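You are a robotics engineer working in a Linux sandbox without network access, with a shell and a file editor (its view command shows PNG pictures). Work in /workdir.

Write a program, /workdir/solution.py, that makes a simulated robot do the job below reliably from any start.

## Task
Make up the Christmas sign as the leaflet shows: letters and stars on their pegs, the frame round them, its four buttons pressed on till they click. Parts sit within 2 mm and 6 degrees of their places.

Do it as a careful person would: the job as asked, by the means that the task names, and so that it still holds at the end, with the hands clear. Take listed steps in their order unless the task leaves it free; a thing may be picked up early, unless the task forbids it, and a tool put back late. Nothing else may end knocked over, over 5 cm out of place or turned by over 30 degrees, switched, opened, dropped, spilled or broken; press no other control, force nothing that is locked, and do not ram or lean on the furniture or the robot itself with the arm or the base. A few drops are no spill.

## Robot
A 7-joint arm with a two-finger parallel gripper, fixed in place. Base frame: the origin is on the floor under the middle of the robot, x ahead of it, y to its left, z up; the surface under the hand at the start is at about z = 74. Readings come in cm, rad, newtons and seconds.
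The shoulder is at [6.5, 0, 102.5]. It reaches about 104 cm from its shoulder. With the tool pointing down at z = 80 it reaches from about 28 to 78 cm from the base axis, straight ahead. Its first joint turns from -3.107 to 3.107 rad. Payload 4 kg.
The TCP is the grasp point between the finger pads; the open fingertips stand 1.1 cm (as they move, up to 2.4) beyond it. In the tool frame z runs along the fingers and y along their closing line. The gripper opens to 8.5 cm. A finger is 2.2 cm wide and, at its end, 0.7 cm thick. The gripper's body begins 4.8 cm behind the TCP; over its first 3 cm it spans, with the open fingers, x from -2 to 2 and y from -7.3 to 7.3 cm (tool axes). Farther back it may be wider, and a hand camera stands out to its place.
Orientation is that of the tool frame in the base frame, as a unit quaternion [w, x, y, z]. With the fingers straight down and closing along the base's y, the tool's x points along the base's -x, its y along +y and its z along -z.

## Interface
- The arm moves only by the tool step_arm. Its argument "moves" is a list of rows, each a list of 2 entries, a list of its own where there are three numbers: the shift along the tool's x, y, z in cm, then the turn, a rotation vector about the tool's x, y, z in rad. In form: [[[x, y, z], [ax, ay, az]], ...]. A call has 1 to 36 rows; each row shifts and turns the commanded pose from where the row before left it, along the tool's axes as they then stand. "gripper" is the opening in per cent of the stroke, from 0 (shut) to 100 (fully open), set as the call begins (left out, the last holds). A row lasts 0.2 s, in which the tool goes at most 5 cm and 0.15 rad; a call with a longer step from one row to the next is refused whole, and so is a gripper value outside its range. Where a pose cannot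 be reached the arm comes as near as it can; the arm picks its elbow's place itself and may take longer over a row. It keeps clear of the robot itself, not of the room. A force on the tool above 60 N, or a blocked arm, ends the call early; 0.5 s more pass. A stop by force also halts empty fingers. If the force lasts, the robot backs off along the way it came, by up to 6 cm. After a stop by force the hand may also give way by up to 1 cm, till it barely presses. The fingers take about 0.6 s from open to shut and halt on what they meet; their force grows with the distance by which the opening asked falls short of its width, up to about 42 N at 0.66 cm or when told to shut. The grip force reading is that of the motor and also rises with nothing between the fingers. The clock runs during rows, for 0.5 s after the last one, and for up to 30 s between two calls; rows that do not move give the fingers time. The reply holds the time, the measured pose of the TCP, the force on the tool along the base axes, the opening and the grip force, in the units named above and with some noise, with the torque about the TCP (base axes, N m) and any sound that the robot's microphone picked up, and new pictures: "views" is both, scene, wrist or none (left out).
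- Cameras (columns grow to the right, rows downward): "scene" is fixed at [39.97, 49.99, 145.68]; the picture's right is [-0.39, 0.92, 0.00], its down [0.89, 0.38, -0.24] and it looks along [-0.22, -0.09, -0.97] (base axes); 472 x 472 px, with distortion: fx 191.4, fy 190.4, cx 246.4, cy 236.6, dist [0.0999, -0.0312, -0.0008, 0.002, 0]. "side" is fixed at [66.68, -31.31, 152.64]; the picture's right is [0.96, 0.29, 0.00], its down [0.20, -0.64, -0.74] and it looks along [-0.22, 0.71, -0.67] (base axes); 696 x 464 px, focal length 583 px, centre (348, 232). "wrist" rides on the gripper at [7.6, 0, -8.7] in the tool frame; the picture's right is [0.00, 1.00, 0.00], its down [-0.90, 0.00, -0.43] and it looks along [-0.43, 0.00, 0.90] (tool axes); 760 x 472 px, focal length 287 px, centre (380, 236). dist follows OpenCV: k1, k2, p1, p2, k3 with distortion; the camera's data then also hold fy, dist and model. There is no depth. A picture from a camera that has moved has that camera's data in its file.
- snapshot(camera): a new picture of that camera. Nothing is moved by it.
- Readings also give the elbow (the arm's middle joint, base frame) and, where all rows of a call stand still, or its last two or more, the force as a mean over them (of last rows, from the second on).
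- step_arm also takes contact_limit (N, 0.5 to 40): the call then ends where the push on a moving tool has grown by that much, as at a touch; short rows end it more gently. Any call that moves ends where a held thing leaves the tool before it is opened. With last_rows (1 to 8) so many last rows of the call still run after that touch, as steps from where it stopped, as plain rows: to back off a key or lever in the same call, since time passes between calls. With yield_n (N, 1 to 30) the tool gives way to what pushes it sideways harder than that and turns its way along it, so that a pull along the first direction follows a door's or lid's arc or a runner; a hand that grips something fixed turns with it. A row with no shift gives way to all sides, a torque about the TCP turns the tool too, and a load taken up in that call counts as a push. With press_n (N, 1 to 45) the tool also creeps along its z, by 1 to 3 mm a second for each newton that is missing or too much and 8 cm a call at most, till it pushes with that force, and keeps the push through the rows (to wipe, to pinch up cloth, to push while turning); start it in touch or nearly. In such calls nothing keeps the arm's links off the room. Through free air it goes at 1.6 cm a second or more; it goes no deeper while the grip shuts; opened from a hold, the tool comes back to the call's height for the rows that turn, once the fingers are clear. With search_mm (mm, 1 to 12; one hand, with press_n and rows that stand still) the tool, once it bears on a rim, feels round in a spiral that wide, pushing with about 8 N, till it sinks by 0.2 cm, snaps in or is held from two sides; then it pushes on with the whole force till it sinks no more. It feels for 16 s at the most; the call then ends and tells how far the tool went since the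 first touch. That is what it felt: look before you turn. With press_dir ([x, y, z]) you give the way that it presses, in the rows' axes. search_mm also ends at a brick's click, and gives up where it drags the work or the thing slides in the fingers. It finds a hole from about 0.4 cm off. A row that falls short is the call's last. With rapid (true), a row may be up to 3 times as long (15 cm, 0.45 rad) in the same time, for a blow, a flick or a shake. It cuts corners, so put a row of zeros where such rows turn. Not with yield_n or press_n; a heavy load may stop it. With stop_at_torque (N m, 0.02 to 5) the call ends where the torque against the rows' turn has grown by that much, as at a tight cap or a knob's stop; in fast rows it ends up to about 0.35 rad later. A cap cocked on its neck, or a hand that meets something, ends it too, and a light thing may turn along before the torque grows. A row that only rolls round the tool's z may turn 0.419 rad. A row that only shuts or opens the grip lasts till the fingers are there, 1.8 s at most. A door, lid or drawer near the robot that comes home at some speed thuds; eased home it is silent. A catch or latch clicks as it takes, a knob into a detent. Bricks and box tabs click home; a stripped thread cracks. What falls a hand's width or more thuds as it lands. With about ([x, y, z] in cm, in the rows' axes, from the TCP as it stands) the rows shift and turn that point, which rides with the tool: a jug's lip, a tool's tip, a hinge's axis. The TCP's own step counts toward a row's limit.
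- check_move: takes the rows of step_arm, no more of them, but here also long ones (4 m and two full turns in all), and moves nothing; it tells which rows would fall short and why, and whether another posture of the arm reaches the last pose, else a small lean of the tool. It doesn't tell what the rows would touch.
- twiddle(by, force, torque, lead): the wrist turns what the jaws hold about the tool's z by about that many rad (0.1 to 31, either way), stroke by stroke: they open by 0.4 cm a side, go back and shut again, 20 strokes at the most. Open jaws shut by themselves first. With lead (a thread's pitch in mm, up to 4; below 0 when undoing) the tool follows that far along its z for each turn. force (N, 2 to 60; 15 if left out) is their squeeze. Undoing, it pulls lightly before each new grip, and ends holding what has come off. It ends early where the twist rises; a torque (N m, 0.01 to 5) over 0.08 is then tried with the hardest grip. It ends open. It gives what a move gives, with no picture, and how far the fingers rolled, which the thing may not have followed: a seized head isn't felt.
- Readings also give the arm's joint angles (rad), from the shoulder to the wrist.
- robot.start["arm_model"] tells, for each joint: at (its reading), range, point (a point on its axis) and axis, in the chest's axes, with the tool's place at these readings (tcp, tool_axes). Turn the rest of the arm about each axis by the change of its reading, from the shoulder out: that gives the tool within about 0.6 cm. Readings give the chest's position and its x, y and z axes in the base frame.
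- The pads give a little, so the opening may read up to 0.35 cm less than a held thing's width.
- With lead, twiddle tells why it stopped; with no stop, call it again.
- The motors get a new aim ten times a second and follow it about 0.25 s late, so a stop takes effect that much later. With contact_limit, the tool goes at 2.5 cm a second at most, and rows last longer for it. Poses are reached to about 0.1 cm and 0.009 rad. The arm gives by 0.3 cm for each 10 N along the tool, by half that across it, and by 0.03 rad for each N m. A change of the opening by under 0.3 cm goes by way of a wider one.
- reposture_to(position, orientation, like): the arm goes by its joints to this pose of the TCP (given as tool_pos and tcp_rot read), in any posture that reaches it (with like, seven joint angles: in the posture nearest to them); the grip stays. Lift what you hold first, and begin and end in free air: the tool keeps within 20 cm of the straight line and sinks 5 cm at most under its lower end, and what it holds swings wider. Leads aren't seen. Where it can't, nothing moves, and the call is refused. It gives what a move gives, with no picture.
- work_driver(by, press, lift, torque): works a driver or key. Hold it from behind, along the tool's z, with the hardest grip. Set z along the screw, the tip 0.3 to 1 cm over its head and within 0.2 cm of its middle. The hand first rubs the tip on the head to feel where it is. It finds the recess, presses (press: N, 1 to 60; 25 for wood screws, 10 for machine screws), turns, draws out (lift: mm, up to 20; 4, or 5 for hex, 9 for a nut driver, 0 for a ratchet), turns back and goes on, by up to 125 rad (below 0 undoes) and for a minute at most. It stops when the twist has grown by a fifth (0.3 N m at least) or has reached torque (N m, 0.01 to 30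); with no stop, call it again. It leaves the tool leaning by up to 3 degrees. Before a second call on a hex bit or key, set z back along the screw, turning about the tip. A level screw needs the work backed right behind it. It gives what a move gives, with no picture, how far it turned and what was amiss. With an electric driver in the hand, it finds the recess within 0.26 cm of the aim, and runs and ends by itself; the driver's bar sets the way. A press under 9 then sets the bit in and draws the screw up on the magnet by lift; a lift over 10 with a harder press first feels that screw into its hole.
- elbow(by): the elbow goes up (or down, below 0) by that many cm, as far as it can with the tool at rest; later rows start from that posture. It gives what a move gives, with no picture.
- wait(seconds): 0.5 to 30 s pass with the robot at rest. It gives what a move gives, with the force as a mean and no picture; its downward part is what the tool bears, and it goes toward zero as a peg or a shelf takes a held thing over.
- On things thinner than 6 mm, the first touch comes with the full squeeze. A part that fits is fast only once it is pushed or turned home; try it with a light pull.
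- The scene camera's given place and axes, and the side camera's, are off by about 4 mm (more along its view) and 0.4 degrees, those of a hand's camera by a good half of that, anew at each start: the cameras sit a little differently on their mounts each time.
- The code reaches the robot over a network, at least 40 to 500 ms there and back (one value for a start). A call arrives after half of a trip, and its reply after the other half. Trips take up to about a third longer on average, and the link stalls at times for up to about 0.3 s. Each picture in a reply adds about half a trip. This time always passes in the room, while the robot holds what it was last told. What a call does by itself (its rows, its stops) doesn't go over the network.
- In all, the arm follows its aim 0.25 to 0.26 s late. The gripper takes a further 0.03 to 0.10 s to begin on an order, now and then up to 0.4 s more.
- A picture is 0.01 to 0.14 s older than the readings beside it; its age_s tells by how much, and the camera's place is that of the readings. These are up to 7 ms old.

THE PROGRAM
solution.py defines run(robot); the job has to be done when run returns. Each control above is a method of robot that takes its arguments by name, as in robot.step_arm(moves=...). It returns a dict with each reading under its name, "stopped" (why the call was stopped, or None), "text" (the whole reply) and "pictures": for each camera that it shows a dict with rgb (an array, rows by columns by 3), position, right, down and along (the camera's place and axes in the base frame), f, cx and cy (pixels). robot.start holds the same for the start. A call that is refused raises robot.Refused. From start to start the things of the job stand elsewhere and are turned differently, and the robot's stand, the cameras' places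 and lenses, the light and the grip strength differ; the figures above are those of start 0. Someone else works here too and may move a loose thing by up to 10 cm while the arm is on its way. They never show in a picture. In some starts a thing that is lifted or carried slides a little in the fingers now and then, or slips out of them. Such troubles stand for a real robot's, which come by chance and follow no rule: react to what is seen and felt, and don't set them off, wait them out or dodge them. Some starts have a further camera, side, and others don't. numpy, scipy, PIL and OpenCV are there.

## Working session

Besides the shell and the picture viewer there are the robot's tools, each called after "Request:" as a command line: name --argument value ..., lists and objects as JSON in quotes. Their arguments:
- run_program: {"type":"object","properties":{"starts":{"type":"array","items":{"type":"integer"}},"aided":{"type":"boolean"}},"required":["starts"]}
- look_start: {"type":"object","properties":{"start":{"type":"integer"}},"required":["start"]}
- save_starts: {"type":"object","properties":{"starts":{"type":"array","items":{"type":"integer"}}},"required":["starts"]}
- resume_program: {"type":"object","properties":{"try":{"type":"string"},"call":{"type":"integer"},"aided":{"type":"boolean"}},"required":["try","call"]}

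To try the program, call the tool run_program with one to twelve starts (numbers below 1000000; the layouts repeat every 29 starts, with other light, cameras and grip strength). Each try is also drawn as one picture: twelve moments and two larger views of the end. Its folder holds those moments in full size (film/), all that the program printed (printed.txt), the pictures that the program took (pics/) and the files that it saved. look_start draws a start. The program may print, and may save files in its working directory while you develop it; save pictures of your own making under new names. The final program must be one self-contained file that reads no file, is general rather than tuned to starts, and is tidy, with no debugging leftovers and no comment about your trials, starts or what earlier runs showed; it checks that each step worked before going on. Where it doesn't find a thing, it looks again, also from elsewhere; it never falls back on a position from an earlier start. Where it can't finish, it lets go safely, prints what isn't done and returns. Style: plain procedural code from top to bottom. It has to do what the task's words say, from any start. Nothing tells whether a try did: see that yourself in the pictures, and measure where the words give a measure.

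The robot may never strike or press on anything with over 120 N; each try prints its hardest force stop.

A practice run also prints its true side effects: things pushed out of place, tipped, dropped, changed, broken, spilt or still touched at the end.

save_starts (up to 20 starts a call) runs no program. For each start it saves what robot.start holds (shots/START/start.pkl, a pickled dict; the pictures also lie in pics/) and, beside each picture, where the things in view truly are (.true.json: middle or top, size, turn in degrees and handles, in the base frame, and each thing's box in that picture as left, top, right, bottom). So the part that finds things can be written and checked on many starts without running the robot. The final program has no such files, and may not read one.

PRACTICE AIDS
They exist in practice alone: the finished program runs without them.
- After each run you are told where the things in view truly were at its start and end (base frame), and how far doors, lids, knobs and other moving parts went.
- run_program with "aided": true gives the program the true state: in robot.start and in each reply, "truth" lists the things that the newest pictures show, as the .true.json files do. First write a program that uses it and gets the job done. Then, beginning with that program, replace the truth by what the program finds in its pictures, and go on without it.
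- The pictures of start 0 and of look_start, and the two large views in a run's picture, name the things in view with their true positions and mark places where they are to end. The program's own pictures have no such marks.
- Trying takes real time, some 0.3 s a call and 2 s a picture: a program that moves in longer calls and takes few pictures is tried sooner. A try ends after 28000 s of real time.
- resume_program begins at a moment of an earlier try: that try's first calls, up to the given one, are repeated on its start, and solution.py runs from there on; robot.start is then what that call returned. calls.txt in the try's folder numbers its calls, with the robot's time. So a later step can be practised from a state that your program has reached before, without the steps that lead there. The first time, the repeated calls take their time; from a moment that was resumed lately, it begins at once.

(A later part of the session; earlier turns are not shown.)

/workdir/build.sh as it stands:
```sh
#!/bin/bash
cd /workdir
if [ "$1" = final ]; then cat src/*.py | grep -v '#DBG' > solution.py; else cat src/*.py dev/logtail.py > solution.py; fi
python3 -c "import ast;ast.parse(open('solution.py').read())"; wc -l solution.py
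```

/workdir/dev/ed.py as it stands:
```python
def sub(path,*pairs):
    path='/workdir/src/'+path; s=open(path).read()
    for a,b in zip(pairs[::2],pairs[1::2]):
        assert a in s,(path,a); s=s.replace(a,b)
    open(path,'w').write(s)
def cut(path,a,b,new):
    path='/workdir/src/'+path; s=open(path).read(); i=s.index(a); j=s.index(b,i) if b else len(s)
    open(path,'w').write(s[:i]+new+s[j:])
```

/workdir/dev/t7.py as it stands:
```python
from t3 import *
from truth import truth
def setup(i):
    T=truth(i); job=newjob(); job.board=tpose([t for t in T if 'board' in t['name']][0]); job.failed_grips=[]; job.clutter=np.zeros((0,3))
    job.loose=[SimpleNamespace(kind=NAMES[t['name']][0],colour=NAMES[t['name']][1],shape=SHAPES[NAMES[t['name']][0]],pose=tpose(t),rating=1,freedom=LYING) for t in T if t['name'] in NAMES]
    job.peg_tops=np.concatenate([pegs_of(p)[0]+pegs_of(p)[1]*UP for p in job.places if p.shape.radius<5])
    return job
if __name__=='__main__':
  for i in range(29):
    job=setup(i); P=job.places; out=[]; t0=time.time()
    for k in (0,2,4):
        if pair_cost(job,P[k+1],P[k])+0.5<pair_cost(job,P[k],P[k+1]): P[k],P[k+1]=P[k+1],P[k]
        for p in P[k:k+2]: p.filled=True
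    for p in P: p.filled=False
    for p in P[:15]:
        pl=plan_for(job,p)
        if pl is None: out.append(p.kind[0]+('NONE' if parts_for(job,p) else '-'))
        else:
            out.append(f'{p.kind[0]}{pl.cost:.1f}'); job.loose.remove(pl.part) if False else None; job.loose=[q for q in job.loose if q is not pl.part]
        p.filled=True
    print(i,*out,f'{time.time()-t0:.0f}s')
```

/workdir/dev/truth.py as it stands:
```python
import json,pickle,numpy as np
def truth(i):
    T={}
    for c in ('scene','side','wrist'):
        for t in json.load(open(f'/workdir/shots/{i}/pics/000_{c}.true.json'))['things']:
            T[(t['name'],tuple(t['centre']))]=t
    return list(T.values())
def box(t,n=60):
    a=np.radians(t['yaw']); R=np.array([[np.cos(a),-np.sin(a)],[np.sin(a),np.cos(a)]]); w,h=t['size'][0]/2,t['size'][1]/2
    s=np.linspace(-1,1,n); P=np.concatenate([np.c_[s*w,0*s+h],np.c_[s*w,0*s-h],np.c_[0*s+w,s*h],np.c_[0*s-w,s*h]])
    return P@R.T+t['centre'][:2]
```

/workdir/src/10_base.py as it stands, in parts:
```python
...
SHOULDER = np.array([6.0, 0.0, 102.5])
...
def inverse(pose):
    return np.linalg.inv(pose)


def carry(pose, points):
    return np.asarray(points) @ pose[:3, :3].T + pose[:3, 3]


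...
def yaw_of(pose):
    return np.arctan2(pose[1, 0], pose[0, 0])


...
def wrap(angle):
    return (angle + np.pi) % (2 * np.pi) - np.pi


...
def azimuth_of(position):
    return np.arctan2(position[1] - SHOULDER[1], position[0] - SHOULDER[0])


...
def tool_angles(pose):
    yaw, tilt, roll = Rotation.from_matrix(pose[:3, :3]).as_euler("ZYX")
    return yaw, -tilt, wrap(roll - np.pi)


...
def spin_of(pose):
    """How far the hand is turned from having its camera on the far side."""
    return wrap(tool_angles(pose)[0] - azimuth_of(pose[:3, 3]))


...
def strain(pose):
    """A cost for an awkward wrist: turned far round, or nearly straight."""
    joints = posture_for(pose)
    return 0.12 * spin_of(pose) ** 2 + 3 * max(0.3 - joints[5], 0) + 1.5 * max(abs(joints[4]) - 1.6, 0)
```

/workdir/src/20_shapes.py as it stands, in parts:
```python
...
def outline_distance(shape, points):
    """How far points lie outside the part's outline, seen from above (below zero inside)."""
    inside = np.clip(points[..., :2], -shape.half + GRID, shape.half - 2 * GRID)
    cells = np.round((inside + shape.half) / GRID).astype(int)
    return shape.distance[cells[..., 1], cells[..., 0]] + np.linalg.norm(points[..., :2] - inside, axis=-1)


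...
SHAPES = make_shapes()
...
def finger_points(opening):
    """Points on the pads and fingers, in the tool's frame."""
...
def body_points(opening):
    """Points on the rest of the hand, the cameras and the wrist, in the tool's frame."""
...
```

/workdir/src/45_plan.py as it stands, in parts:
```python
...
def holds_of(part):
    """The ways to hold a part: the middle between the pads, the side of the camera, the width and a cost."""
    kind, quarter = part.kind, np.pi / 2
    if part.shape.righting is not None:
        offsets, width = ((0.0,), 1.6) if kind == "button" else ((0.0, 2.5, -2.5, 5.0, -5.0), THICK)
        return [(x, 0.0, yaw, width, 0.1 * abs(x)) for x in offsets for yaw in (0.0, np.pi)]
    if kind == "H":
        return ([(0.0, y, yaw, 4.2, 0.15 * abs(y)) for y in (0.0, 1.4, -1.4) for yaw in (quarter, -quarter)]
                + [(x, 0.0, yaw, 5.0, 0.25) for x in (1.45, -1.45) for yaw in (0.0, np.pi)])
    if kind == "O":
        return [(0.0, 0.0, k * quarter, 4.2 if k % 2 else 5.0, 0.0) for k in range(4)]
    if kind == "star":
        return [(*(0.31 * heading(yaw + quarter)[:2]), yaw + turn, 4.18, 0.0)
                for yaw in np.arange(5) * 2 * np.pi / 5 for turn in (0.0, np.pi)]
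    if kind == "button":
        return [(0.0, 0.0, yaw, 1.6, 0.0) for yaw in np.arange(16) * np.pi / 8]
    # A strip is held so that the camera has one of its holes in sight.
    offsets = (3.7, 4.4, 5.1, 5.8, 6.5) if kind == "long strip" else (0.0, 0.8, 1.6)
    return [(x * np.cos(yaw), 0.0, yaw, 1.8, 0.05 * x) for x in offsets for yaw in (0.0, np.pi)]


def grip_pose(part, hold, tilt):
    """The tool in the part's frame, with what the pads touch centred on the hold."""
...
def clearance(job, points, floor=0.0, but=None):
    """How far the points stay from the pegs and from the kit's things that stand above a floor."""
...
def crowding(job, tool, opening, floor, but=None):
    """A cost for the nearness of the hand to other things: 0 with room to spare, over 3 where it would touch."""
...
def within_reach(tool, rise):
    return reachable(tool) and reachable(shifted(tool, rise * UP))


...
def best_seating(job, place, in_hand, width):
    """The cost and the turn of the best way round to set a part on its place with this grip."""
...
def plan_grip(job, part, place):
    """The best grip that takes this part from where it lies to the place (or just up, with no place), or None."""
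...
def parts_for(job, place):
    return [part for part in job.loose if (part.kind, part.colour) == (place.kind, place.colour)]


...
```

```bash
cd /workdir/dev && sed -i 's/freedom=LYING/fresh=False/' t7.py && python3 t7.py && cd .. && ./build.sh
```

```text
0 H0.5 O0.3 H0.6 O0.3 H0.6 O1.5 s0.3 s0.5 l1.6 l0.9 s0.4 s0.3 b0.9 b0.5 b0.1 16s
1 H0.6 O0.3 H0.5 O0.6 H1.5 O0.5 s0.8 s1.3 l2.7 l0.9 s0.4 s0.2 b0.9 b0.8 b0.1 13s
2 H0.7 O0.3 H0.6 O0.3 H0.5 O0.5 s0.0 s0.3 l1.5 l0.9 s0.4 s0.1 b0.5 b0.5 b0.1 14s
3 H0.6 O0.3 H0.6 O0.5 H1.7 O0.5 s0.3 s0.8 l1.5 l0.9 s0.4 s0.2 b0.8 b0.5 b0.1 12s
4 H0.5 O0.3 H0.6 O0.4 H0.8 O0.4 s0.5 s0.8 l1.6 l0.9 s0.5 s0.5 b0.5 b0.5 b0.1 12s
5 H0.7 O0.5 H0.5 O0.4 H0.6 O0.9 s0.0 s0.0 l1.5 l0.9 s0.4 s0.2 b0.5 b0.5 b0.1 12s
6 H0.7 O0.6 H0.5 O0.5 H0.8 O0.3 s0.1 s0.3 l1.5 l0.9 s0.4 s0.2 b0.5 b0.5 b0.1 14s
7 H0.7 O0.5 H0.7 O0.6 H0.7 O0.3 s0.3 s0.5 l1.4 l0.8 s0.4 s0.2 b0.5 b0.6 b0.0 13s
8 H0.6 O0.2 H0.6 O0.4 H0.5 O0.3 s0.8 s0.8 l1.5 l0.9 s0.4 s0.1 b0.6 b0.5 b0.1 14s
9 H0.5 O0.3 H1.6 O0.4 H0.7 O0.6 s0.0 s0.5 l1.5 l0.8 s0.4 s0.2 b0.5 b0.5 b0.0 17s
10 H1.4 O0.4 H0.7 O0.5 H0.6 O0.5 s0.1 s0.3 l1.5 l0.9 s0.4 s0.3 b0.5 b0.6 b0.0 15s
11 H0.6 O0.3 H0.9 O0.4 H0.6 O0.2 s0.0 s1.3 l1.4 l0.7 s0.4 s2.1 b0.4 b0.6 b0.0 17s
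12 H0.7 O0.2 H1.7 O0.3 O3.7 H0.6 s0.0 s0.0 l1.5 l0.9 s0.4 s0.2 b0.5 b0.5 b0.1 17s
13 H0.7 O0.3 H0.6 O0.5 H1.7 O0.5 s0.8 s1.0 l3.2 l0.9 s0.3 s0.1 b0.9 b1.2 b0.0 17s
14 H0.5 O0.3 H0.6 O0.4 H0.5 O0.7 s0.0 s0.8 l1.8 l0.8 s0.3 s0.3 b0.4 b0.9 b0.8 19s
15 O3.0 H0.7 H1.7 O0.2 H0.4 O0.5 s0.1 s1.6 l1.4 l0.7 s0.4 s3.0 b0.7 b0.4 b0.2 20s
16 H0.5 O0.3 H0.6 O0.6 H0.8 O0.3 s0.3 s0.5 l1.5 l0.9 s0.4 s0.1 b0.5 b0.5 b0.3 17s
17 H0.5 O0.3 H0.6 O0.5 H0.6 O0.5 s0.0 s0.1 l1.6 l0.8 s0.4 s0.3 b0.5 b0.6 b0.0 15s
18 H0.5 O0.2 H0.7 O0.4 H0.7 O0.3 s0.1 s0.3 l1.6 l0.9 s0.4 s0.4 b0.6 b0.4 b0.2 12s
19 H0.6 O0.3 H1.0 O0.3 H0.5 O0.6 s0.1 s0.0 l1.5 l0.9 s0.4 s0.2 b0.6 b0.4 b0.1 10s
20 H0.5 O0.3 H0.7 O0.5 H0.9 O0.6 s0.1 s0.1 l1.5 l0.9 s0.2 s8.7 b0.1 b0.0 b0.6 11s
21 H0.6 O0.9 H0.7 O0.5 H0.6 O0.5 s0.3 s0.5 l1.6 l1.0 s0.4 s0.1 b0.9 b0.5 b0.1 11s
22 H0.5 O0.2 H0.5 O0.3 H0.6 O0.3 s0.5 s0.6 l1.6 l0.9 s0.2 s0.1 b0.1 b0.0 b0.6 8s
23 H0.6 O0.4 H0.6 O0.4 H0.5 O0.4 s0.0 s0.5 l1.5 l0.9 s0.4 s0.2 b0.5 b0.5 b0.0 14s
24 O3.0 H0.4 H0.4 O0.3 H1.6 O0.2 s0.1 s1.3 l1.3 l0.6 s0.4 s0.9 b0.7 b0.3 b0.5 17s
25 H0.7 O0.5 H0.6 O0.4 H0.7 O1.1 s0.0 s0.3 l1.4 l0.9 s0.4 s0.2 b0.5 b0.5 b0.0 25s
26 H0.6 O0.4 H0.6 O0.4 H0.8 O0.4 s0.1 s0.8 l1.5 l0.9 s0.2 s0.1 b0.0 b0.1 b0.5 17s
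27 H0.6 O0.3 H0.8 O0.6 H0.7 O0.3 s0.8 s0.7 l1.9 l0.9 s0.4 s0.1 b0.9 b0.8 b0.1 26s
28 H0.7 O0.4 H0.7 O0.4 H0.7 O0.4 s0.3 s0.5 l1.5 l1.1 s0.4 s0.1 b0.5 b0.5 b0.1 23s
1704 solution.py
```

```bash
cd /workdir/dev && python3 - <<'P'
from t7 import *
for i in (20,15,11):
    job=setup(i); P=job.places
    for p in P[:10]:
        p.filled=True
    job.loose=[q for q in job.loose if q.kind in('short strip','button')]
    for q in parts_for(job,P[10]):
        for p in P[10:12]:
            pl=plan_grip(job,q,p)
            tool=q.pose@pl.grip
            print(i,q.pose[:3,3].round(1),'r',np.linalg.norm((q.pose[:3,3]-SHOULDER)[:2]).round(1),'yaw rel',round(wrap(yaw_of(q.pose)-azimuth_of(q.pose[:3,3])),2),'cost',round(pl.cost,1),np.round(tool_angles(pl.grip),2),pl.grip[:3,3].round(1),'crowd',round(crowding(job,tool,pl.opening,0,q),2),'strain',round(strain(tool),2),'seat',np.round(best_seating(job,p,inverse(pl.grip),1.8),2))
P
```

```text
20 [36.7 39.4 74. ] r 49.9 yaw rel -0.09 cost 0.2 [ 0. -0.  0.] [0.8 0.  2.7] crowd 0.02 strain 0.0 seat [0.14 3.14]
20 [36.7 39.4 74. ] r 49.9 yaw rel -0.09 cost 0.2 [ 0. -0.  0.] [0.8 0.  2.7] crowd 0.02 strain 0.0 seat [0.13 3.14]
20 [62.  17.2 74. ] r 58.6 yaw rel 0.49 cost 5.3 [ 0.   -0.15  0.  ] [1.1 0.  2.8] crowd 4.12 strain 0.03 seat [0.14 3.14]
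20 [62.  17.2 74. ] r 58.6 yaw rel 0.49 cost 5.3 [ 0.   -0.15  0.  ] [0.3 0.  2.8] crowd 4.12 strain 0.03 seat [0.13 3.14]
15 [ 48.5 -52.9  74. ] r 67.9 yaw rel -0.62 cost 0.7 [ 0. -0.  0.] [0.  0.  2.7] crowd 0.24 strain 0.05 seat [0.39 0.  ]
15 [ 48.5 -52.9  74. ] r 67.9 yaw rel -0.62 cost 0.4 [ 0. -0.  0.] [0.  0.  2.7] crowd 0.24 strain 0.05 seat [0.14 0.  ]
15 [ 10.4 -49.2  74. ] r 49.4 yaw rel -3.06 cost 0.4 [ 3.14 -0.    0.  ] [0.  0.  2.7] crowd 0.0 strain 0.0 seat [0.39 3.14]
15 [ 10.4 -49.2  74. ] r 49.4 yaw rel -3.06 cost 0.1 [ 3.14 -0.    0.  ] [0.  0.  2.7] crowd 0.0 strain 0.0 seat [0.14 3.14]
11 [45.  42.4 74. ] r 57.6 yaw rel -0.06 cost 0.4 [ 0. -0.  0.] [0.  0.  2.7] crowd 0.08 strain 0.0 seat [0.35 0.  ]
11 [45.  42.4 74. ] r 57.6 yaw rel -0.06 cost 0.2 [ 0. -0.  0.] [0.  0.  2.7] crowd 0.08 strain 0.0 seat [0.16 0.  ]
11 [68.4 14.3 74. ] r 64.0 yaw rel 0.53 cost 0.4 [ 0. -0.  0.] [0.  0.  2.7] crowd 0.0 strain 0.03 seat [0.35 0.  ]
11 [68.4 14.3 74. ] r 64.0 yaw rel 0.53 cost 0.2 [ 0. -0.  0.] [0.  0.  2.7] crowd 0.0 strain 0.03 seat [0.16 0.  ]
```

```bash
cd /workdir/dev && python3 - <<'P'
from ed import *
sub('45_plan.py','offsets = (3.7, 4.4, 5.1, 5.8, 6.5) if kind == "long strip" else (0.0, 0.8, 1.6)','offsets = (3.7, 4.4, 5.1, 5.8, 6.5, 8.0) if kind == "long strip" else (0.0, 0.8, 1.6, 2.8, 4.2)')
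from t7 import *
job=setup(20); P=job.places
for p in P[:10]: p.filled=True
job.loose=[q for q in job.loose if q.kind in('short strip','button')]
for q in job.loose:
    print(q.kind,carry(inverse(job.board),q.pose[:3,3]).round(1),round(yaw_of(inverse(job.board)@q.pose),2), outline_distance(SHAPES['board'],carry(inverse(job.board)@q.pose,q.shape.face))[::8].round(1))
q=parts_for(job,P[10])[1]
pl=plan_grip(job,q,P[10]); print(pl.cost,pl.grip[:3,3],pl.opening)
P
```

```text
short strip [17.2  6.9  0. ] -1.52 [7.5 3.2 2.7 3.  4.3 3.9 3.7 4.3 7.4]
short strip [-16.3   4.1   0. ] -1.55 [5.  2.9 2.8 2.8 1.6 1.8 1.8 1.9 4.5]
button [23.9 14.9  0. ] -2.88 [11.]
button [ 6.9 15.6  0. ] 2.32 [6.4]
button [19.3 23.   0. ] -1.05 [14.6]
5.3292013095654145 [1.1   0.    2.792] 2.15
```

```bash
cd /workdir/dev && python3 - <<'P'
from t7 import *
job=setup(20); P=job.places
for p in P[:10]: p.filled=True
job.loose=[q for q in job.loose if q.kind in('short strip','button')]
q=parts_for(job,P[10])[1]
for hold in holds_of(q):
  for tilt in (0,):
    tool=q.pose@grip_pose(q,hold,tilt)
    print(hold[:3],within_reach(tool,3.5),[ (round(clearance(job,carry(tool,finger_points(o)),0,q),2),round(clearance(job,carry(tool,body_points(o))),2)) for o in (2.5,2.15)], round(spin_of(tool),2))
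P
```

```text
(np.float64(0.0), 0.0, 0.0) True [(np.float64(-0.16), np.float64(1.38)), (np.float64(-0.04), np.float64(1.36))] 0.49
(np.float64(-0.0), 0.0, 3.141592653589793) False [(np.float64(-0.16), np.float64(1.38)), (np.float64(-0.04), np.float64(1.36))] -2.65
(np.float64(0.8), 0.0, 0.0) True [(np.float64(-0.16), np.float64(1.38)), (np.float64(-0.04), np.float64(1.36))] 0.48
(np.float64(-0.8), 0.0, 3.141592653589793) False [(np.float64(-0.16), np.float64(1.24)), (np.float64(-0.04), np.float64(1.24))] -2.65
(np.float64(1.6), 0.0, 0.0) True [(np.float64(-0.2), np.float64(1.38)), (np.float64(-0.04), np.float64(1.36))] 0.47
(np.float64(-1.6), 0.0, 3.141592653589793) False [(np.float64(-0.12), np.float64(1.08)), (np.float64(-0.04), np.float64(1.06))] -2.64
(np.float64(2.8), 0.0, 0.0) True [(np.float64(-0.2), np.float64(1.38)), (np.float64(-0.04), np.float64(1.36))] 0.47
(np.float64(-2.8), 0.0, 3.141592653589793) False [(np.float64(-0.12), np.float64(0.41)), (np.float64(-0.04), np.float64(0.58))] -2.63
(np.float64(4.2), 0.0, 0.0) True [(np.float64(-0.24), np.float64(1.38)), (np.float64(-0.08), np.float64(1.36))] 0.46
(np.float64(-4.2), 0.0, 3.141592653589793) False [(np.float64(-0.08), np.float64(1.08)), (np.float64(0.04), np.float64(1.06))] -2.62
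```

```bash
cd /workdir/dev && python3 -c "
from ed import *
sub('70_work.py','contact_limit=6)[2] > 0.3:','contact_limit=6)[2] > 0.5:')" && cd .. && ./build.sh
```

```text
1704 solution.py
```

Request:
run_program --starts '[12,15,13,24,5,7,1,3]'

```text
start 12: the program ran to its end; ended at 653 s after 248 calls; force stops 0; side effects: none; picture: runs/009_start12/film.png
truly, at the start (base frame, cm): gingham peg board middle [39.0, 40.8, 75.9], turned -45.0 degrees; thick red h middle [43.8, 10.2, 74.6], turned 121.0 degrees; thick red o middle [7.2, 53.0, 74.6], turned -87.0 degrees; thick green h middle [24.6, 78.2, 74.6], turned -40.0 degrees; thick green o middle [60.5, 20.4, 74.6], turned 37.0 degrees; thick white h middle [30.1, 61.7, 74.6], turned 119.0 degrees; thick white o middle [73.3, 45.6, 74.6], turned 142.0 degrees; thick star middle [18.6, 70.4, 74.6], turned 123.0 degrees; thick star middle [55.3, 15.3, 74.6], turned -58.0 degrees; long frame strip middle [18.9, 33.4, 74.6], turned -46.0 degrees; short frame strip middle [20.1, 51.8, 74.6], turned 32.0 degrees; long frame strip middle [30.2, 29.2, 74.6], turned -45.0 degrees; short frame strip middle [54.7, 27.6, 74.6], turned 58.0 degrees; corner button middle [32.3, 19.9, 74.7], turned -13.0 degrees; corner button middle [36.1, 16.0, 74.7], turned -144.0 degrees; corner button middle [13.8, 63.6, 74.7], turned -17.0 degrees
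truly, at the end (base frame, cm): gingham peg board middle [38.9, 40.8, 75.9], turned -45.0 degrees; thick red h middle [35.5, 49.3, 76.4], turned -45.0 degrees; thick red o middle [39.0, 45.8, 76.4], turned -45.0 degrees; thick green h middle [43.9, 40.8, 76.4], turned -45.0 degrees; thick green o middle [47.5, 37.3, 76.4], turned 135.0 degrees; thick white h middle [34.6, 40.0, 76.4], turned 135.0 degrees; thick white o middle [38.1, 36.4, 76.4], turned 135.0 degrees; thick star middle [42.3, 32.0, 76.4], turned 99.0 degrees; thick star middle [30.4, 44.5, 76.4], turned -45.0 degrees; long frame strip middle [45.0, 46.8, 76.4], turned 135.0 degrees; short frame strip middle [48.2, 31.5, 76.4], turned 45.0 degrees; long frame strip middle [32.8, 34.7, 76.4], turned 135.0 degrees; short frame strip middle [29.6, 50.0, 76.4], turned 45.0 degrees; corner button middle [23.6, 44.0, 77.8], turned -21.0 degrees; corner button middle [42.0, 25.4, 77.8], turned -94.0 degrees; corner button middle [35.8, 56.1, 77.8], turned -147.0 degrees
Not done: brown long strip, brown long strip
real 1245 cpu 128

start 15: the program ran to its end; ended at 851 s after 306 calls; force stops 0; side effects: none; picture: runs/009_start15/film.png
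truly, at the start (base frame, cm): gingham peg board middle [31.5, -50.0, 75.9], turned 180.0 degrees; thick red h middle [3.9, -48.6, 74.6], turned 176.0 degrees; thick red o middle [55.5, -59.6, 74.6], turned 36.0 degrees; thick green h middle [65.8, -51.9, 74.6], turned 64.0 degrees; thick green o middle [3.4, -39.7, 74.6], turned -72.0 degrees; thick white h middle [54.5, -42.8, 74.6], turned 157.0 degrees; thick white o middle [9.1, -72.9, 74.6], turned 35.0 degrees; thick star middle [66.3, -65.8, 74.6], turned 35.0 degrees; thick star middle [9.6, -64.3, 74.6], turned 7.0 degrees; long frame strip middle [30.0, -30.7, 74.6], turned 174.0 degrees; short frame strip middle [48.5, -52.9, 74.6], turned -87.0 degrees; long frame strip middle [31.5, -36.4, 74.6], turned -177.0 degrees; short frame strip middle [10.4, -49.2, 74.6], turned 100.0 degrees; corner button middle [48.6, -32.9, 74.7], turned -88.0 degrees; corner button middle [12.3, -32.9, 74.7], turned -18.0 degrees; corner button middle [53.7, -50.6, 74.7], turned -56.0 degrees
truly, at the end (base frame, cm): gingham peg board middle [31.7, -50.1, 75.9], turned 180.0 degrees; thick red h middle [40.2, -53.7, 76.4], turned 180.0 degrees; thick red o middle [35.1, -53.7, 76.4], turned 0.0 degrees; thick green h middle [28.2, -53.7, 76.4], turned 0.0 degrees; thick green o middle [23.2, -53.7, 76.4], turned 0.0 degrees; thick white h middle [34.2, -46.6, 76.4], turned 180.0 degrees; thick white o middle [29.2, -46.5, 76.4], turned 179.0 degrees; thick star middle [22.7, -46.6, 76.4], turned 108.0 degrees; thick star middle [40.5, -46.4, 76.4], turned -37.0 degrees; long frame strip middle [31.6, -58.7, 76.4], turned 180.0 degrees; short frame strip middle [18.6, -50.0, 76.4], turned -90.0 degrees; long frame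 strip middle [31.7, -41.5, 76.4], turned 180.0 degrees; short frame strip middle [44.8, -50.2, 76.4], turned 90.0 degrees; corner button middle [44.8, -41.6, 77.8], turned 180.0 degrees; corner button middle [44.7, -58.8, 77.8], turned -125.0 degrees; corner button middle [18.5, -58.7, 77.8], turned -16.0 degrees
Not done: brown long strip, brown long strip
real 1477 cpu 160

start 13: the program ran to its end; ended at 735 s after 275 calls; force stops 0; side effects: none; picture: runs/009_start13/film.png
truly, at the start (base frame, cm): gingham peg board middle [56.2, 44.6, 75.9], turned -43.0 degrees; thick red h middle [66.8, 21.0, 74.6], turned -40.0 degrees; thick red o middle [36.4, 65.3, 74.6], turned -84.0 degrees; thick green h middle [30.2, 59.7, 74.6], turned -64.0 degrees; thick green o middle [60.5, 15.4, 74.6], turned -44.0 degrees; thick white h middle [39.0, 74.2, 74.6], turned -37.0 degrees; thick white o middle [74.6, 26.9, 74.6], turned 28.0 degrees; thick star middle [32.5, 76.9, 74.6], turned -50.0 degrees; thick star middle [83.3, 38.9, 74.6], turned -14.0 degrees; long frame strip middle [42.4, 30.4, 74.6], turned -45.0 degrees; short frame strip middle [37.1, 52.6, 74.6], turned 58.0 degrees; long frame strip middle [47.5, 34.0, 74.6], turned -46.0 degrees; short frame strip middle [68.5, 31.4, 74.6], turned 40.0 degrees; corner button middle [20.0, 53.1, 74.7], turned -156.0 degrees; corner button middle [41.4, 26.3, 74.7], turned 52.0 degrees; corner button middle [27.6, 40.0, 74.7], turned 31.0 degrees
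truly, at the end (base frame, cm): gingham peg board middle [57.0, 45.1, 75.9], turned -46.0 degrees; thick red h middle [53.7, 53.7, 76.4], turned 134.0 degrees; thick red o middle [57.2, 50.0, 76.4], turned 134.0 degrees; thick green h middle [62.0, 45.0, 76.4], turned 134.0 degrees; thick green o middle [65.4, 41.4, 76.4], turned 134.0 degrees; thick white h middle [52.7, 44.4, 76.4], turned -46.0 degrees; thick white o middle [56.1, 40.8, 76.4], turned -47.0 degrees; thick star middle [48.6, 48.7, 76.4], turned -118.0 degrees; thick star middle [60.3, 36.5, 76.4], turned 26.0 degrees; long frame strip middle [63.2, 51.0, 76.4], turned 134.0 degrees; short frame strip middle [47.9, 54.5, 76.4], turned 44.0 degrees; long frame strip middle [50.7, 39.1, 76.4], turned 134.0 degrees; short frame strip middle [66.0, 35.6, 76.4], turned 44.0 degrees; corner button middle [54.2, 60.5, 77.8], turned -172.0 degrees; corner button middle [72.2, 41.5, 77.8], turned 81.0 degrees; corner button middle [41.7, 48.6, 77.8], turned -2.0 degrees
Not done: brown long strip, brown long strip
real 1390 cpu 134

start 24: the program ran to its end; ended at 939 s after 923 calls; force stops 0; side effects: none; picture: runs/009_start24/film.png
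truly, at the start (base frame, cm): gingham peg board middle [48.9, 32.9, 75.9], turned -92.0 degrees; thick red h middle [46.6, 3.6, 74.6], turned 44.0 degrees; thick red o middle [51.5, 62.3, 74.6], turned 133.0 degrees; thick green h middle [40.1, 58.1, 74.6], turned -114.0 degrees; thick green o middle [36.7, 1.9, 74.6], turned -142.0 degrees; thick white h middle [58.8, 67.8, 74.6], turned 172.0 degrees; thick white o middle [74.1, 3.5, 74.6], turned -48.0 degrees; thick star middle [70.5, 62.8, 74.6], turned 10.0 degrees; thick star middle [56.0, 1.2, 74.6], turned -120.0 degrees; long frame strip middle [31.7, 35.6, 74.6], turned -91.0 degrees; short frame strip middle [50.5, 50.4, 74.6], turned -4.0 degrees; long frame strip middle [36.3, 31.5, 74.6], turned -90.0 degrees; short frame strip middle [50.7, 14.2, 74.6], turned 5.0 degrees; corner button middle [27.9, 27.3, 74.7], turned 16.0 degrees; corner button middle [56.4, 7.7, 74.7], turned -72.0 degrees; corner button middle [40.9, 64.0, 74.7], turned -58.0 degrees
truly, at the end (base frame, cm): gingham peg board middle [48.9, 32.9, 75.9], turned -92.0 degrees; thick red h middle [52.7, 41.3, 76.4], turned 88.0 degrees; thick red o middle [52.5, 36.3, 76.4], turned 89.0 degrees; thick green h middle [52.4, 29.3, 76.4], turned -92.0 degrees; thick green o middle [52.2, 24.3, 76.4], turned -91.0 degrees; thick white h middle [45.4, 35.5, 76.4], turned 89.0 degrees; thick white o middle [45.2, 30.5, 76.4], turned 88.0 degrees; thick star middle [44.8, 24.2, 76.4], turned 125.0 degrees; thick star middle [45.7, 41.7, 76.4], turned -91.0 degrees; long frame strip middle [57.4, 32.7, 76.4], turned -92.0 degrees; short frame strip middle [50.5, 50.4, 74.6], turned -4.0 degrees; long frame strip middle [40.3,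 33.1, 76.4], turned -92.0 degrees; short frame strip middle [34.4, 45.7, 74.6], turned 81.0 degrees; corner button middle [27.9, 27.3, 74.7], turned 16.0 degrees; corner button middle [56.4, 7.7, 74.7], turned -72.0 degrees; corner button middle [40.9, 64.0, 74.7], turned -58.0 degrees
Not done: brown short strip, brown short strip, red button, red button, red button, red button
real 1896 cpu 107

start 5: the program ran to its end; ended at 681 s after 232 calls; force stops 0; side effects: none; picture: runs/009_start5/film.png
truly, at the start (base frame, cm): gingham peg board middle [47.9, 35.5, 75.9], turned -47.0 degrees; thick red h middle [60.0, 14.3, 74.6], turned 122.0 degrees; thick red o middle [22.7, 36.6, 74.6], turned -47.0 degrees; thick green h middle [14.6, 45.4, 74.6], turned -118.0 degrees; thick green o middle [47.3, 5.6, 74.6], turned 9.0 degrees; thick white h middle [20.1, 65.7, 74.6], turned -146.0 degrees; thick white o middle [74.1, 31.7, 74.6], turned 144.0 degrees; thick star middle [30.5, 58.1, 74.6], turned 50.0 degrees; thick star middle [68.6, 23.4, 74.6], turned -64.0 degrees; long frame strip middle [30.9, 17.2, 74.6], turned -45.0 degrees; short frame strip middle [33.0, 47.0, 74.6], turned 48.0 degrees; long frame strip middle [34.9, 22.3, 74.6], turned -55.0 degrees; short frame strip middle [58.5, 20.7, 74.6], turned 45.0 degrees; corner button middle [23.9, 56.1, 74.7], turned 151.0 degrees; corner button middle [50.9, 10.5, 74.7], turned 6.0 degrees; corner button middle [17.6, 40.4, 74.7], turned -171.0 degrees
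truly, at the end (base frame, cm): gingham peg board middle [47.9, 35.6, 75.9], turned -47.0 degrees; thick red h middle [44.7, 44.3, 76.4], turned -47.0 degrees; thick red o middle [48.1, 40.6, 76.4], turned -47.0 degrees; thick green h middle [52.9, 35.5, 76.4], turned 133.0 degrees; thick green o middle [56.3, 31.8, 76.4], turned 133.0 degrees; thick white h middle [43.5, 35.0, 76.4], turned 133.0 degrees; thick white o middle [47.0, 31.3, 76.4], turned 133.0 degrees; thick star middle [51.1, 27.0, 76.4], turned 25.0 degrees; thick star middle [39.5, 39.6, 76.4], turned -47.0 degrees; long frame strip middle [41.6, 29.7, 76.4], turned 133.0 degrees; short frame strip middle [38.9, 45.1, 76.4], turned 43.0 degrees; long frame strip middle [54.2, 41.5, 76.4], turned 133.0 degrees; short frame strip middle [56.8, 26.0, 76.4], turned 43.0 degrees; corner button middle [63.1, 31.9, 77.8], turned -152.0 degrees; corner button middle [45.2, 51.0, 77.8], turned -52.0 degrees; corner button middle [50.5, 20.1, 77.8], turned -169.0 degrees
Not done: brown long strip, brown long strip
real 1222 cpu 124

start 7: the program ran to its end; ended at 674 s after 236 calls; force stops 0; side effects: none; picture: runs/009_start7/film.png
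truly, at the start (base frame, cm): gingham peg board middle [52.5, 34.0, 75.9], turned -46.0 degrees; thick red h middle [67.2, 13.7, 74.6], turned 126.0 degrees; thick red o middle [25.8, 39.9, 74.6], turned 141.0 degrees; thick green h middle [47.0, 59.5, 74.6], turned -18.0 degrees; thick green o middle [60.3, 1.5, 74.6], turned -79.0 degrees; thick white h middle [25.8, 50.0, 74.6], turned 139.0 degrees; thick white o middle [75.8, 14.6, 74.6], turned 53.0 degrees; thick star middle [39.7, 65.5, 74.6], turned -133.0 degrees; thick star middle [79.0, 27.3, 74.6], turned 105.0 degrees; long frame strip middle [38.5, 19.8, 74.6], turned -41.0 degrees; short frame strip middle [37.1, 49.1, 74.6], turned 34.0 degrees; long frame strip middle [41.7, 25.8, 74.6], turned -45.0 degrees; short frame strip middle [64.3, 21.3, 74.6], turned 48.0 degrees; corner button middle [25.4, 30.2, 74.7], turned 56.0 degrees; corner button middle [60.6, 10.5, 74.7], turned 82.0 degrees; corner button middle [20.3, 47.3, 74.7], turned -63.0 degrees
truly, at the end (base frame, cm): gingham peg board middle [52.2, 33.7, 75.9], turned -45.0 degrees; thick red h middle [48.8, 42.2, 76.4], turned 135.0 degrees; thick red o middle [52.4, 38.7, 76.4], turned -45.0 degrees; thick green h middle [57.3, 33.7, 76.4], turned -45.0 degrees; thick green o middle [60.8, 30.1, 76.4], turned -45.0 degrees; thick white h middle [47.9, 32.9, 76.4], turned -45.0 degrees; thick white o middle [51.4, 29.4, 76.4], turned -45.0 degrees; thick star middle [43.5, 37.1, 76.4], turned 171.0 degrees; thick star middle [55.7, 24.7, 76.4], turned 171.0 degrees; long frame strip middle [58.4, 39.7, 76.4], turned -45.0 degrees; short frame strip middle [43.0, 43.0, 76.4], turned 45.0 degrees; long frame strip middle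 [46.1, 27.6, 76.4], turned -45.0 degrees; short frame strip middle [61.4, 24.4, 76.4], turned 45.0 degrees; corner button middle [49.1, 49.0, 77.8], turned -45.0 degrees; corner button middle [36.9, 36.9, 77.8], turned 112.0 degrees; corner button middle [55.3, 18.3, 77.8], turned -119.0 degrees
Not done: brown long strip, brown long strip
real 1387 cpu 125

start 1: the program ran to its end; ended at 737 s after 268 calls; force stops 0; side effects: none; picture: runs/009_start1/film.png
truly, at the start (base frame, cm): gingham peg board middle [49.3, 49.4, 75.9], turned -45.0 degrees; thick red h middle [62.5, 28.4, 74.6], turned -33.0 degrees; thick red o middle [20.6, 52.9, 74.6], turned 72.0 degrees; thick green h middle [23.8, 68.6, 74.6], turned -86.0 degrees; thick green o middle [53.3, 24.3, 74.6], turned -59.0 degrees; thick white h middle [32.1, 81.3, 74.6], turned 41.0 degrees; thick white o middle [67.4, 35.2, 74.6], turned -45.0 degrees; thick star middle [43.2, 78.8, 74.6], turned 119.0 degrees; thick star middle [76.4, 40.3, 74.6], turned -144.0 degrees; long frame strip middle [35.4, 37.5, 74.6], turned -45.0 degrees; short frame strip middle [32.3, 62.0, 74.6], turned 31.0 degrees; long frame strip middle [37.9, 40.2, 74.6], turned -45.0 degrees; short frame strip middle [65.4, 40.2, 74.6], turned 46.0 degrees; corner button middle [14.3, 56.8, 74.7], turned 25.0 degrees; corner button middle [48.5, 21.1, 74.7], turned 146.0 degrees; corner button middle [15.6, 61.4, 74.7], turned 50.0 degrees
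truly, at the end (base frame, cm): gingham peg board middle [49.3, 49.4, 75.9], turned -44.0 degrees; thick red h middle [45.7, 57.9, 76.4], turned 135.0 degrees; thick red o middle [49.3, 54.4, 76.4], turned 136.0 degrees; thick green h middle [54.3, 49.5, 76.4], turned -44.0 degrees; thick green o middle [57.9, 46.1, 76.4], turned 135.0 degrees; thick white h middle [45.0, 48.6, 76.4], turned 136.0 degrees; thick white o middle [48.6, 45.1, 76.4], turned 136.0 degrees; thick star middle [40.4, 53.1, 76.4], turned 28.0 degrees; thick star middle [53.2, 41.0, 76.4], turned -44.0 degrees; long frame strip middle [55.3, 55.6, 76.4], turned -44.0 degrees; short frame strip middle [58.7, 40.2, 76.4], turned 46.0 degrees; long frame strip middle [43.3, 43.2, 76.4], turned 136.0 degrees; short frame strip middle [39.9, 58.5, 76.4], turned 46.0 degrees; corner button middle [64.7, 46.5, 77.8], turned -21.0 degrees; corner button middle [33.9, 52.3, 77.8], turned 127.0 degrees; corner button middle [45.9, 64.7, 77.8], turned 44.0 degrees
Not done: brown long strip, brown long strip
real 1324 cpu 143

start 3: the program ran to its end; ended at 666 s after 248 calls; force stops 0; side effects: none; picture: runs/009_start3/film.png
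truly, at the start (base frame, cm): gingham peg board middle [45.3, 48.3, 75.9], turned -44.0 degrees; thick red h middle [58.6, 25.6, 74.6], turned -20.0 degrees; thick red o middle [17.4, 49.2, 74.6], turned 46.0 degrees; thick green h middle [22.0, 62.0, 74.6], turned -161.0 degrees; thick green o middle [55.1, 18.9, 74.6], turned -42.0 degrees; thick white h middle [27.4, 78.1, 74.6], turned -179.0 degrees; thick white o middle [68.6, 34.1, 74.6], turned -48.0 degrees; thick star middle [33.8, 71.3, 74.6], turned -56.0 degrees; thick star middle [75.9, 40.9, 74.6], turned 102.0 degrees; long frame strip middle [32.3, 33.4, 74.6], turned -47.0 degrees; short frame strip middle [32.7, 60.6, 74.6], turned 41.0 degrees; long frame strip middle [33.8, 39.1, 74.6], turned -41.0 degrees; short frame strip middle [58.9, 37.7, 74.6], turned 43.0 degrees; corner button middle [10.0, 58.4, 74.7], turned 130.0 degrees; corner button middle [50.6, 28.3, 74.7], turned -94.0 degrees; corner button middle [28.4, 31.7, 74.7], turned 120.0 degrees
truly, at the end (base frame, cm): gingham peg board middle [45.2, 48.4, 75.9], turned -45.0 degrees; thick red h middle [41.7, 57.0, 76.4], turned -45.0 degrees; thick red o middle [45.2, 53.5, 76.4], turned 135.0 degrees; thick green h middle [50.2, 48.5, 76.4], turned -45.0 degrees; thick green o middle [53.7, 45.0, 76.4], turned 135.0 degrees; thick white h middle [40.9, 47.7, 76.4], turned 135.0 degrees; thick white o middle [44.4, 44.1, 76.4], turned 135.0 degrees; thick star middle [36.7, 51.9, 76.4], turned -117.0 degrees; thick star middle [48.8, 39.5, 76.4], turned 170.0 degrees; long frame strip middle [51.3, 54.5, 76.4], turned 135.0 degrees; short frame strip middle [35.9, 57.7, 76.4], turned 45.0 degrees; long frame strip middle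 [39.1, 42.4, 76.4], turned 135.0 degrees; short frame strip middle [54.5, 39.2, 76.4], turned 45.0 degrees; corner button middle [42.0, 63.8, 77.8], turned -10.0 degrees; corner button middle [48.4, 33.1, 77.8], turned -85.0 degrees; corner button middle [29.8, 51.6, 77.8], turned 75.0 degrees
Not done: brown long strip, brown long strip
real 1262 cpu 128
```

```bash
cd /workdir && cat > dev/log.sh <<'E'
#!/bin/bash
# the unusual lines of a run's prints
for r in "$@"; do echo "== $r"
python3 - /workdir/runs/$r/dbg.txt <<'P'
import sys,re
head=None; final=False
lines=open(sys.argv[1]).read().split('\n')
for k,l in enumerate(lines):
    l=l.rstrip(); w=l.split(); num=lambda: [float(x) for x in re.findall(r'-?\d+\.?\d*',l)]
    if not w: continue
    if ' cost ' in l: head=l
    if ' cost ' in l and num()[1]<4: continue
    if w[0] in('settle','elbow','grip','calibration','board','ledge') : continue
    if w[0]=='survey' and '[]' in l and 'True' in l: continue
    if w[0]=='pregrasp' and num()[1]>0.7 and num()[2]<0.3: continue
    if w[0]=='in' and max(num()[1],num()[8])>0.55 and num()[8]<num()[1]+0.25 and max(map(abs,num()[2:5]))<0.2: continue
    if w[0]=='insert' and w[1]=='True' and abs(num()[2])<0.2 and max(map(abs,num()[3:6]))<6: continue
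    if w[0]=='poke' and num()[6]<3: continue
    if w[0]=='far' and w[2]=='at' and abs(num()[0])<1.5: continue
    if w[0]=='far' and w[2]!='at' and num()[0]<0.6: continue
    if w[0]=='verify' and num()[1]>0.6 and abs(num()[4])<0.25: continue
    if w[0]=='heard' and w[2:]==['snap']: continue
    if w[0]=='click' and w[1]=="'snap'" and num()[2]<12: continue
    if head and head!=l: print(head[:90])
    head=None
    print(l[:135])
P
done
E
dev/log.sh 009_start24 | head -70; dev/log.sh 009_start13
```

```text
== 009_start24
green O t 202.0 cost 0.3 grip [0.  0.  2.4] [ 0. -0.  0.] [ 0.5  0.8 -0.1  1.4  0.1  0.9  
   stop 57 stopped in row 8: the held thing left the tool; the commanded pose is now the measured one False [-0.5 -0.1  0.9]
green O: the part slipped out of the fingers
   stop 61 None True [ 0.3 -0.8 -0.2]
   resync 61 10.49 1.17
   found 64 False [36.89  1.46 73.99] 0.0 0.94
green O t 240.0 cost 0.3 grip [0.  0.  2.4] [ 0. -0.  0.] [ 1.3  0.3  0.6  2.4  0.6  0.4 -
   stop 72 stopped in row 22: the held thing left the tool; the commanded pose is now the measured on False [ 0.3  0.2 -0.7]
green O: the part slipped out of the fingers
   found 76 False [51.85 22.67 75.79] 0.0 0.97
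green O t 272.6 cost 5.6 grip [-0.7  0.   2.6] [0.  0.7 0. ] [ 1.6  0.8  1.2  2.  -0.6  0.6 -0.5]
white O t 333.4 cost 0.2 grip [0.  0.  2.4] [ 3.14 -0.    0.  ] [ 1.8  1.2  1.4  2.   1.9 
   stop 103 None True [ 0.  -0.8  0.6]
   resync 103 36.95 0.765
   stop 104 None True [1.2 0.2 0. ]
   resync 104 3.74 0.002
yellow star t 413.9 cost 2.0 grip [-0.8  0.3  2.6] [0.  0.8 0. ] [ 0.8  0.9 -0.1  1.3  0.1
   pregrasp 132 0.48 [0.029 0.003]
yellow star: the part isn't where it was
   found 135 False [70.55 62.62 73.99] 0.0 0.84
yellow star t 427.6 cost 2.0 grip [-0.8  0.3  2.6] [0.  0.8 0. ] [ 0.5  1.2 -0.3  0.2 -0.1
   pregrasp 136 0.0 [0. 0.]
yellow star: the part isn't where it was
   found 140 False [68.35 56.25 73.99] 0.0 0.84
yellow star t 447.0 cost 8.2 grip [-0.6  0.3  2.7] [0.   0.48 0.  ] [ 0.5  1.3 -0.7  0.2  0.3  1.4  1. ]
   pregrasp 142 0.6 [0.012 0.001]
   stop 146 stopped in row 3: the held thing left the tool; the commanded pose is now the measured one False [ 0.   0.  -0.6]
yellow star: the part slipped out of the fingers
   stop 147 stopped in row 3: the held thing left the tool; the commanded pose is now the measured one False [-0.3  0.3  0.3]
   found 149 False [68.25 56.19 73.99] 0.0 0.81
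brown short strip t 569.0 cost 0.4 grip [0.  0.  2.7] [ 0. -0.  0.] [ 1.1  0.8  0.5  1.6  
   stop 199 None True [ 0.1  0.3 -0.6]
   resync 199 9.33 0.035
   stop 200 None True [-0.5  0.7  0.6]
   resync 200 23.37 0.01
   refused
   refused
   refused
   refused
   refused
   refused
   refused
   refused
   refused
   stop 202 None True [-0.3  0.8  0.7]
   resync 202 9.86 0.045
   stop 203 None True [-0.8 -0.2 -0.2]
   resync 203 21.62 0.008
   refused
   refused
   refused
   refused
   refused
   refused
   refused
   refused
   refused
   stop 205 None True [-0.2  0.9  0.1]
   resync 205 10.48 0.053
   stop 206 None True [-0.5  0.3  0.1]
   resync 206 19.24 0.01
   refused
   refused
   refused
   refused
   refused
   refused
   refused
   refused
== 009_start13
white O t 286.4 cost 3.4 grip [-0.6  0.   2.6] [0.   0.48 0.  ] [ 0.6  0.8 -0.2  1.5  0.2 
   in hand 88 0.47 [ 0.02  0.   -0.02] [ 0.     0.001 -0.003] | free 0.47 [-0.07  0.01 -0.14] [ 0.003  0.07  -0.003]
yellow star t 311.6 cost 0.8 grip [-0.5 -0.5  2.7] [1.26 0.36 0.  ] [ 1.2  1.1  0.7  1.1 -
   stop 98 stopped in row 3: the held thing left the tool; the commanded pose is now the measured one False [-0.4 -0.5  1.4]
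yellow star: the fingers didn't close on the part
   found 103 False [32.95 76.91 74.01] 0.0 0.79
yellow star t 337.4 cost 0.8 grip [-0.5 -0.5  2.7] [1.26 0.36 0.  ] [ 1.7  1.2  0.7  0.7 -
   stop 114 stopped in row 5: the force on the tool changed by as much as was asked; the commanded pos False [-0.7 -1.6  1.9]
   insert False [-0.03 -0.07  0.79] [-0.7 -1.6  1.9] [-0.02  0.02  0.  ] 4.2
yellow star: the part didn't go down on its pegs
brown long strip t 467.9 cost 1.0 grip [5.1 0.  2.7] [ 0. -0.  0.] [0.9 1.3 0.1 0.3 0.3 1.
   in hand 164 0.54 [ 0.05 -0.05 -0.05] [ 0.001 -0.011  0.009] | free 0.93 [ 0.1  -0.   -0.69] [ 0.001 -0.113  0.002]
brown short strip t 508.3 cost 0.3 grip [0.  0.  2.7] [ 0. -0.  0.] [ 0.6  0.9  0.1  1.2 -
   insert True [0.06 0.08 0.23] [ 2.2 -0.2  4.4] [-0.13  0.11 -0.17] 1.78
brown short strip t 537.7 cost 0.1 grip [0.  0.  2.7] [ 0. -0.  0.] [ 0.9  1.1 -0.2  0.7  
   far end at last 2.81 [ 0.2 -2.8  4.2]
red button t 679.2 cost 0.2 grip [0.  0.  2.8] [ 1.18 -0.    0.  ] [ 0.9  1.  -0.1  1.   0
   verify 268 0.63 [-0.01 -0.09  0.33] [0.078 0.021 0.009]
   verify 271 0.51 [-0.04 -0.08  0.57] [ 0.002 -0.    -0.   ]
   verify 271 0.47 [-0.01 -0.11  0.39] [-0.124  0.     0.001]
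   verify 274 0.51 [-0.01 -0.28  0.5 ] [-0.145  0.002  0.002]
Not done: brown long strip, brown long stripTraceback (most recent call last):
  File "<stdin>", line 22, in <module>
BrokenPipeError: [Errno 32] Broken pipe
```

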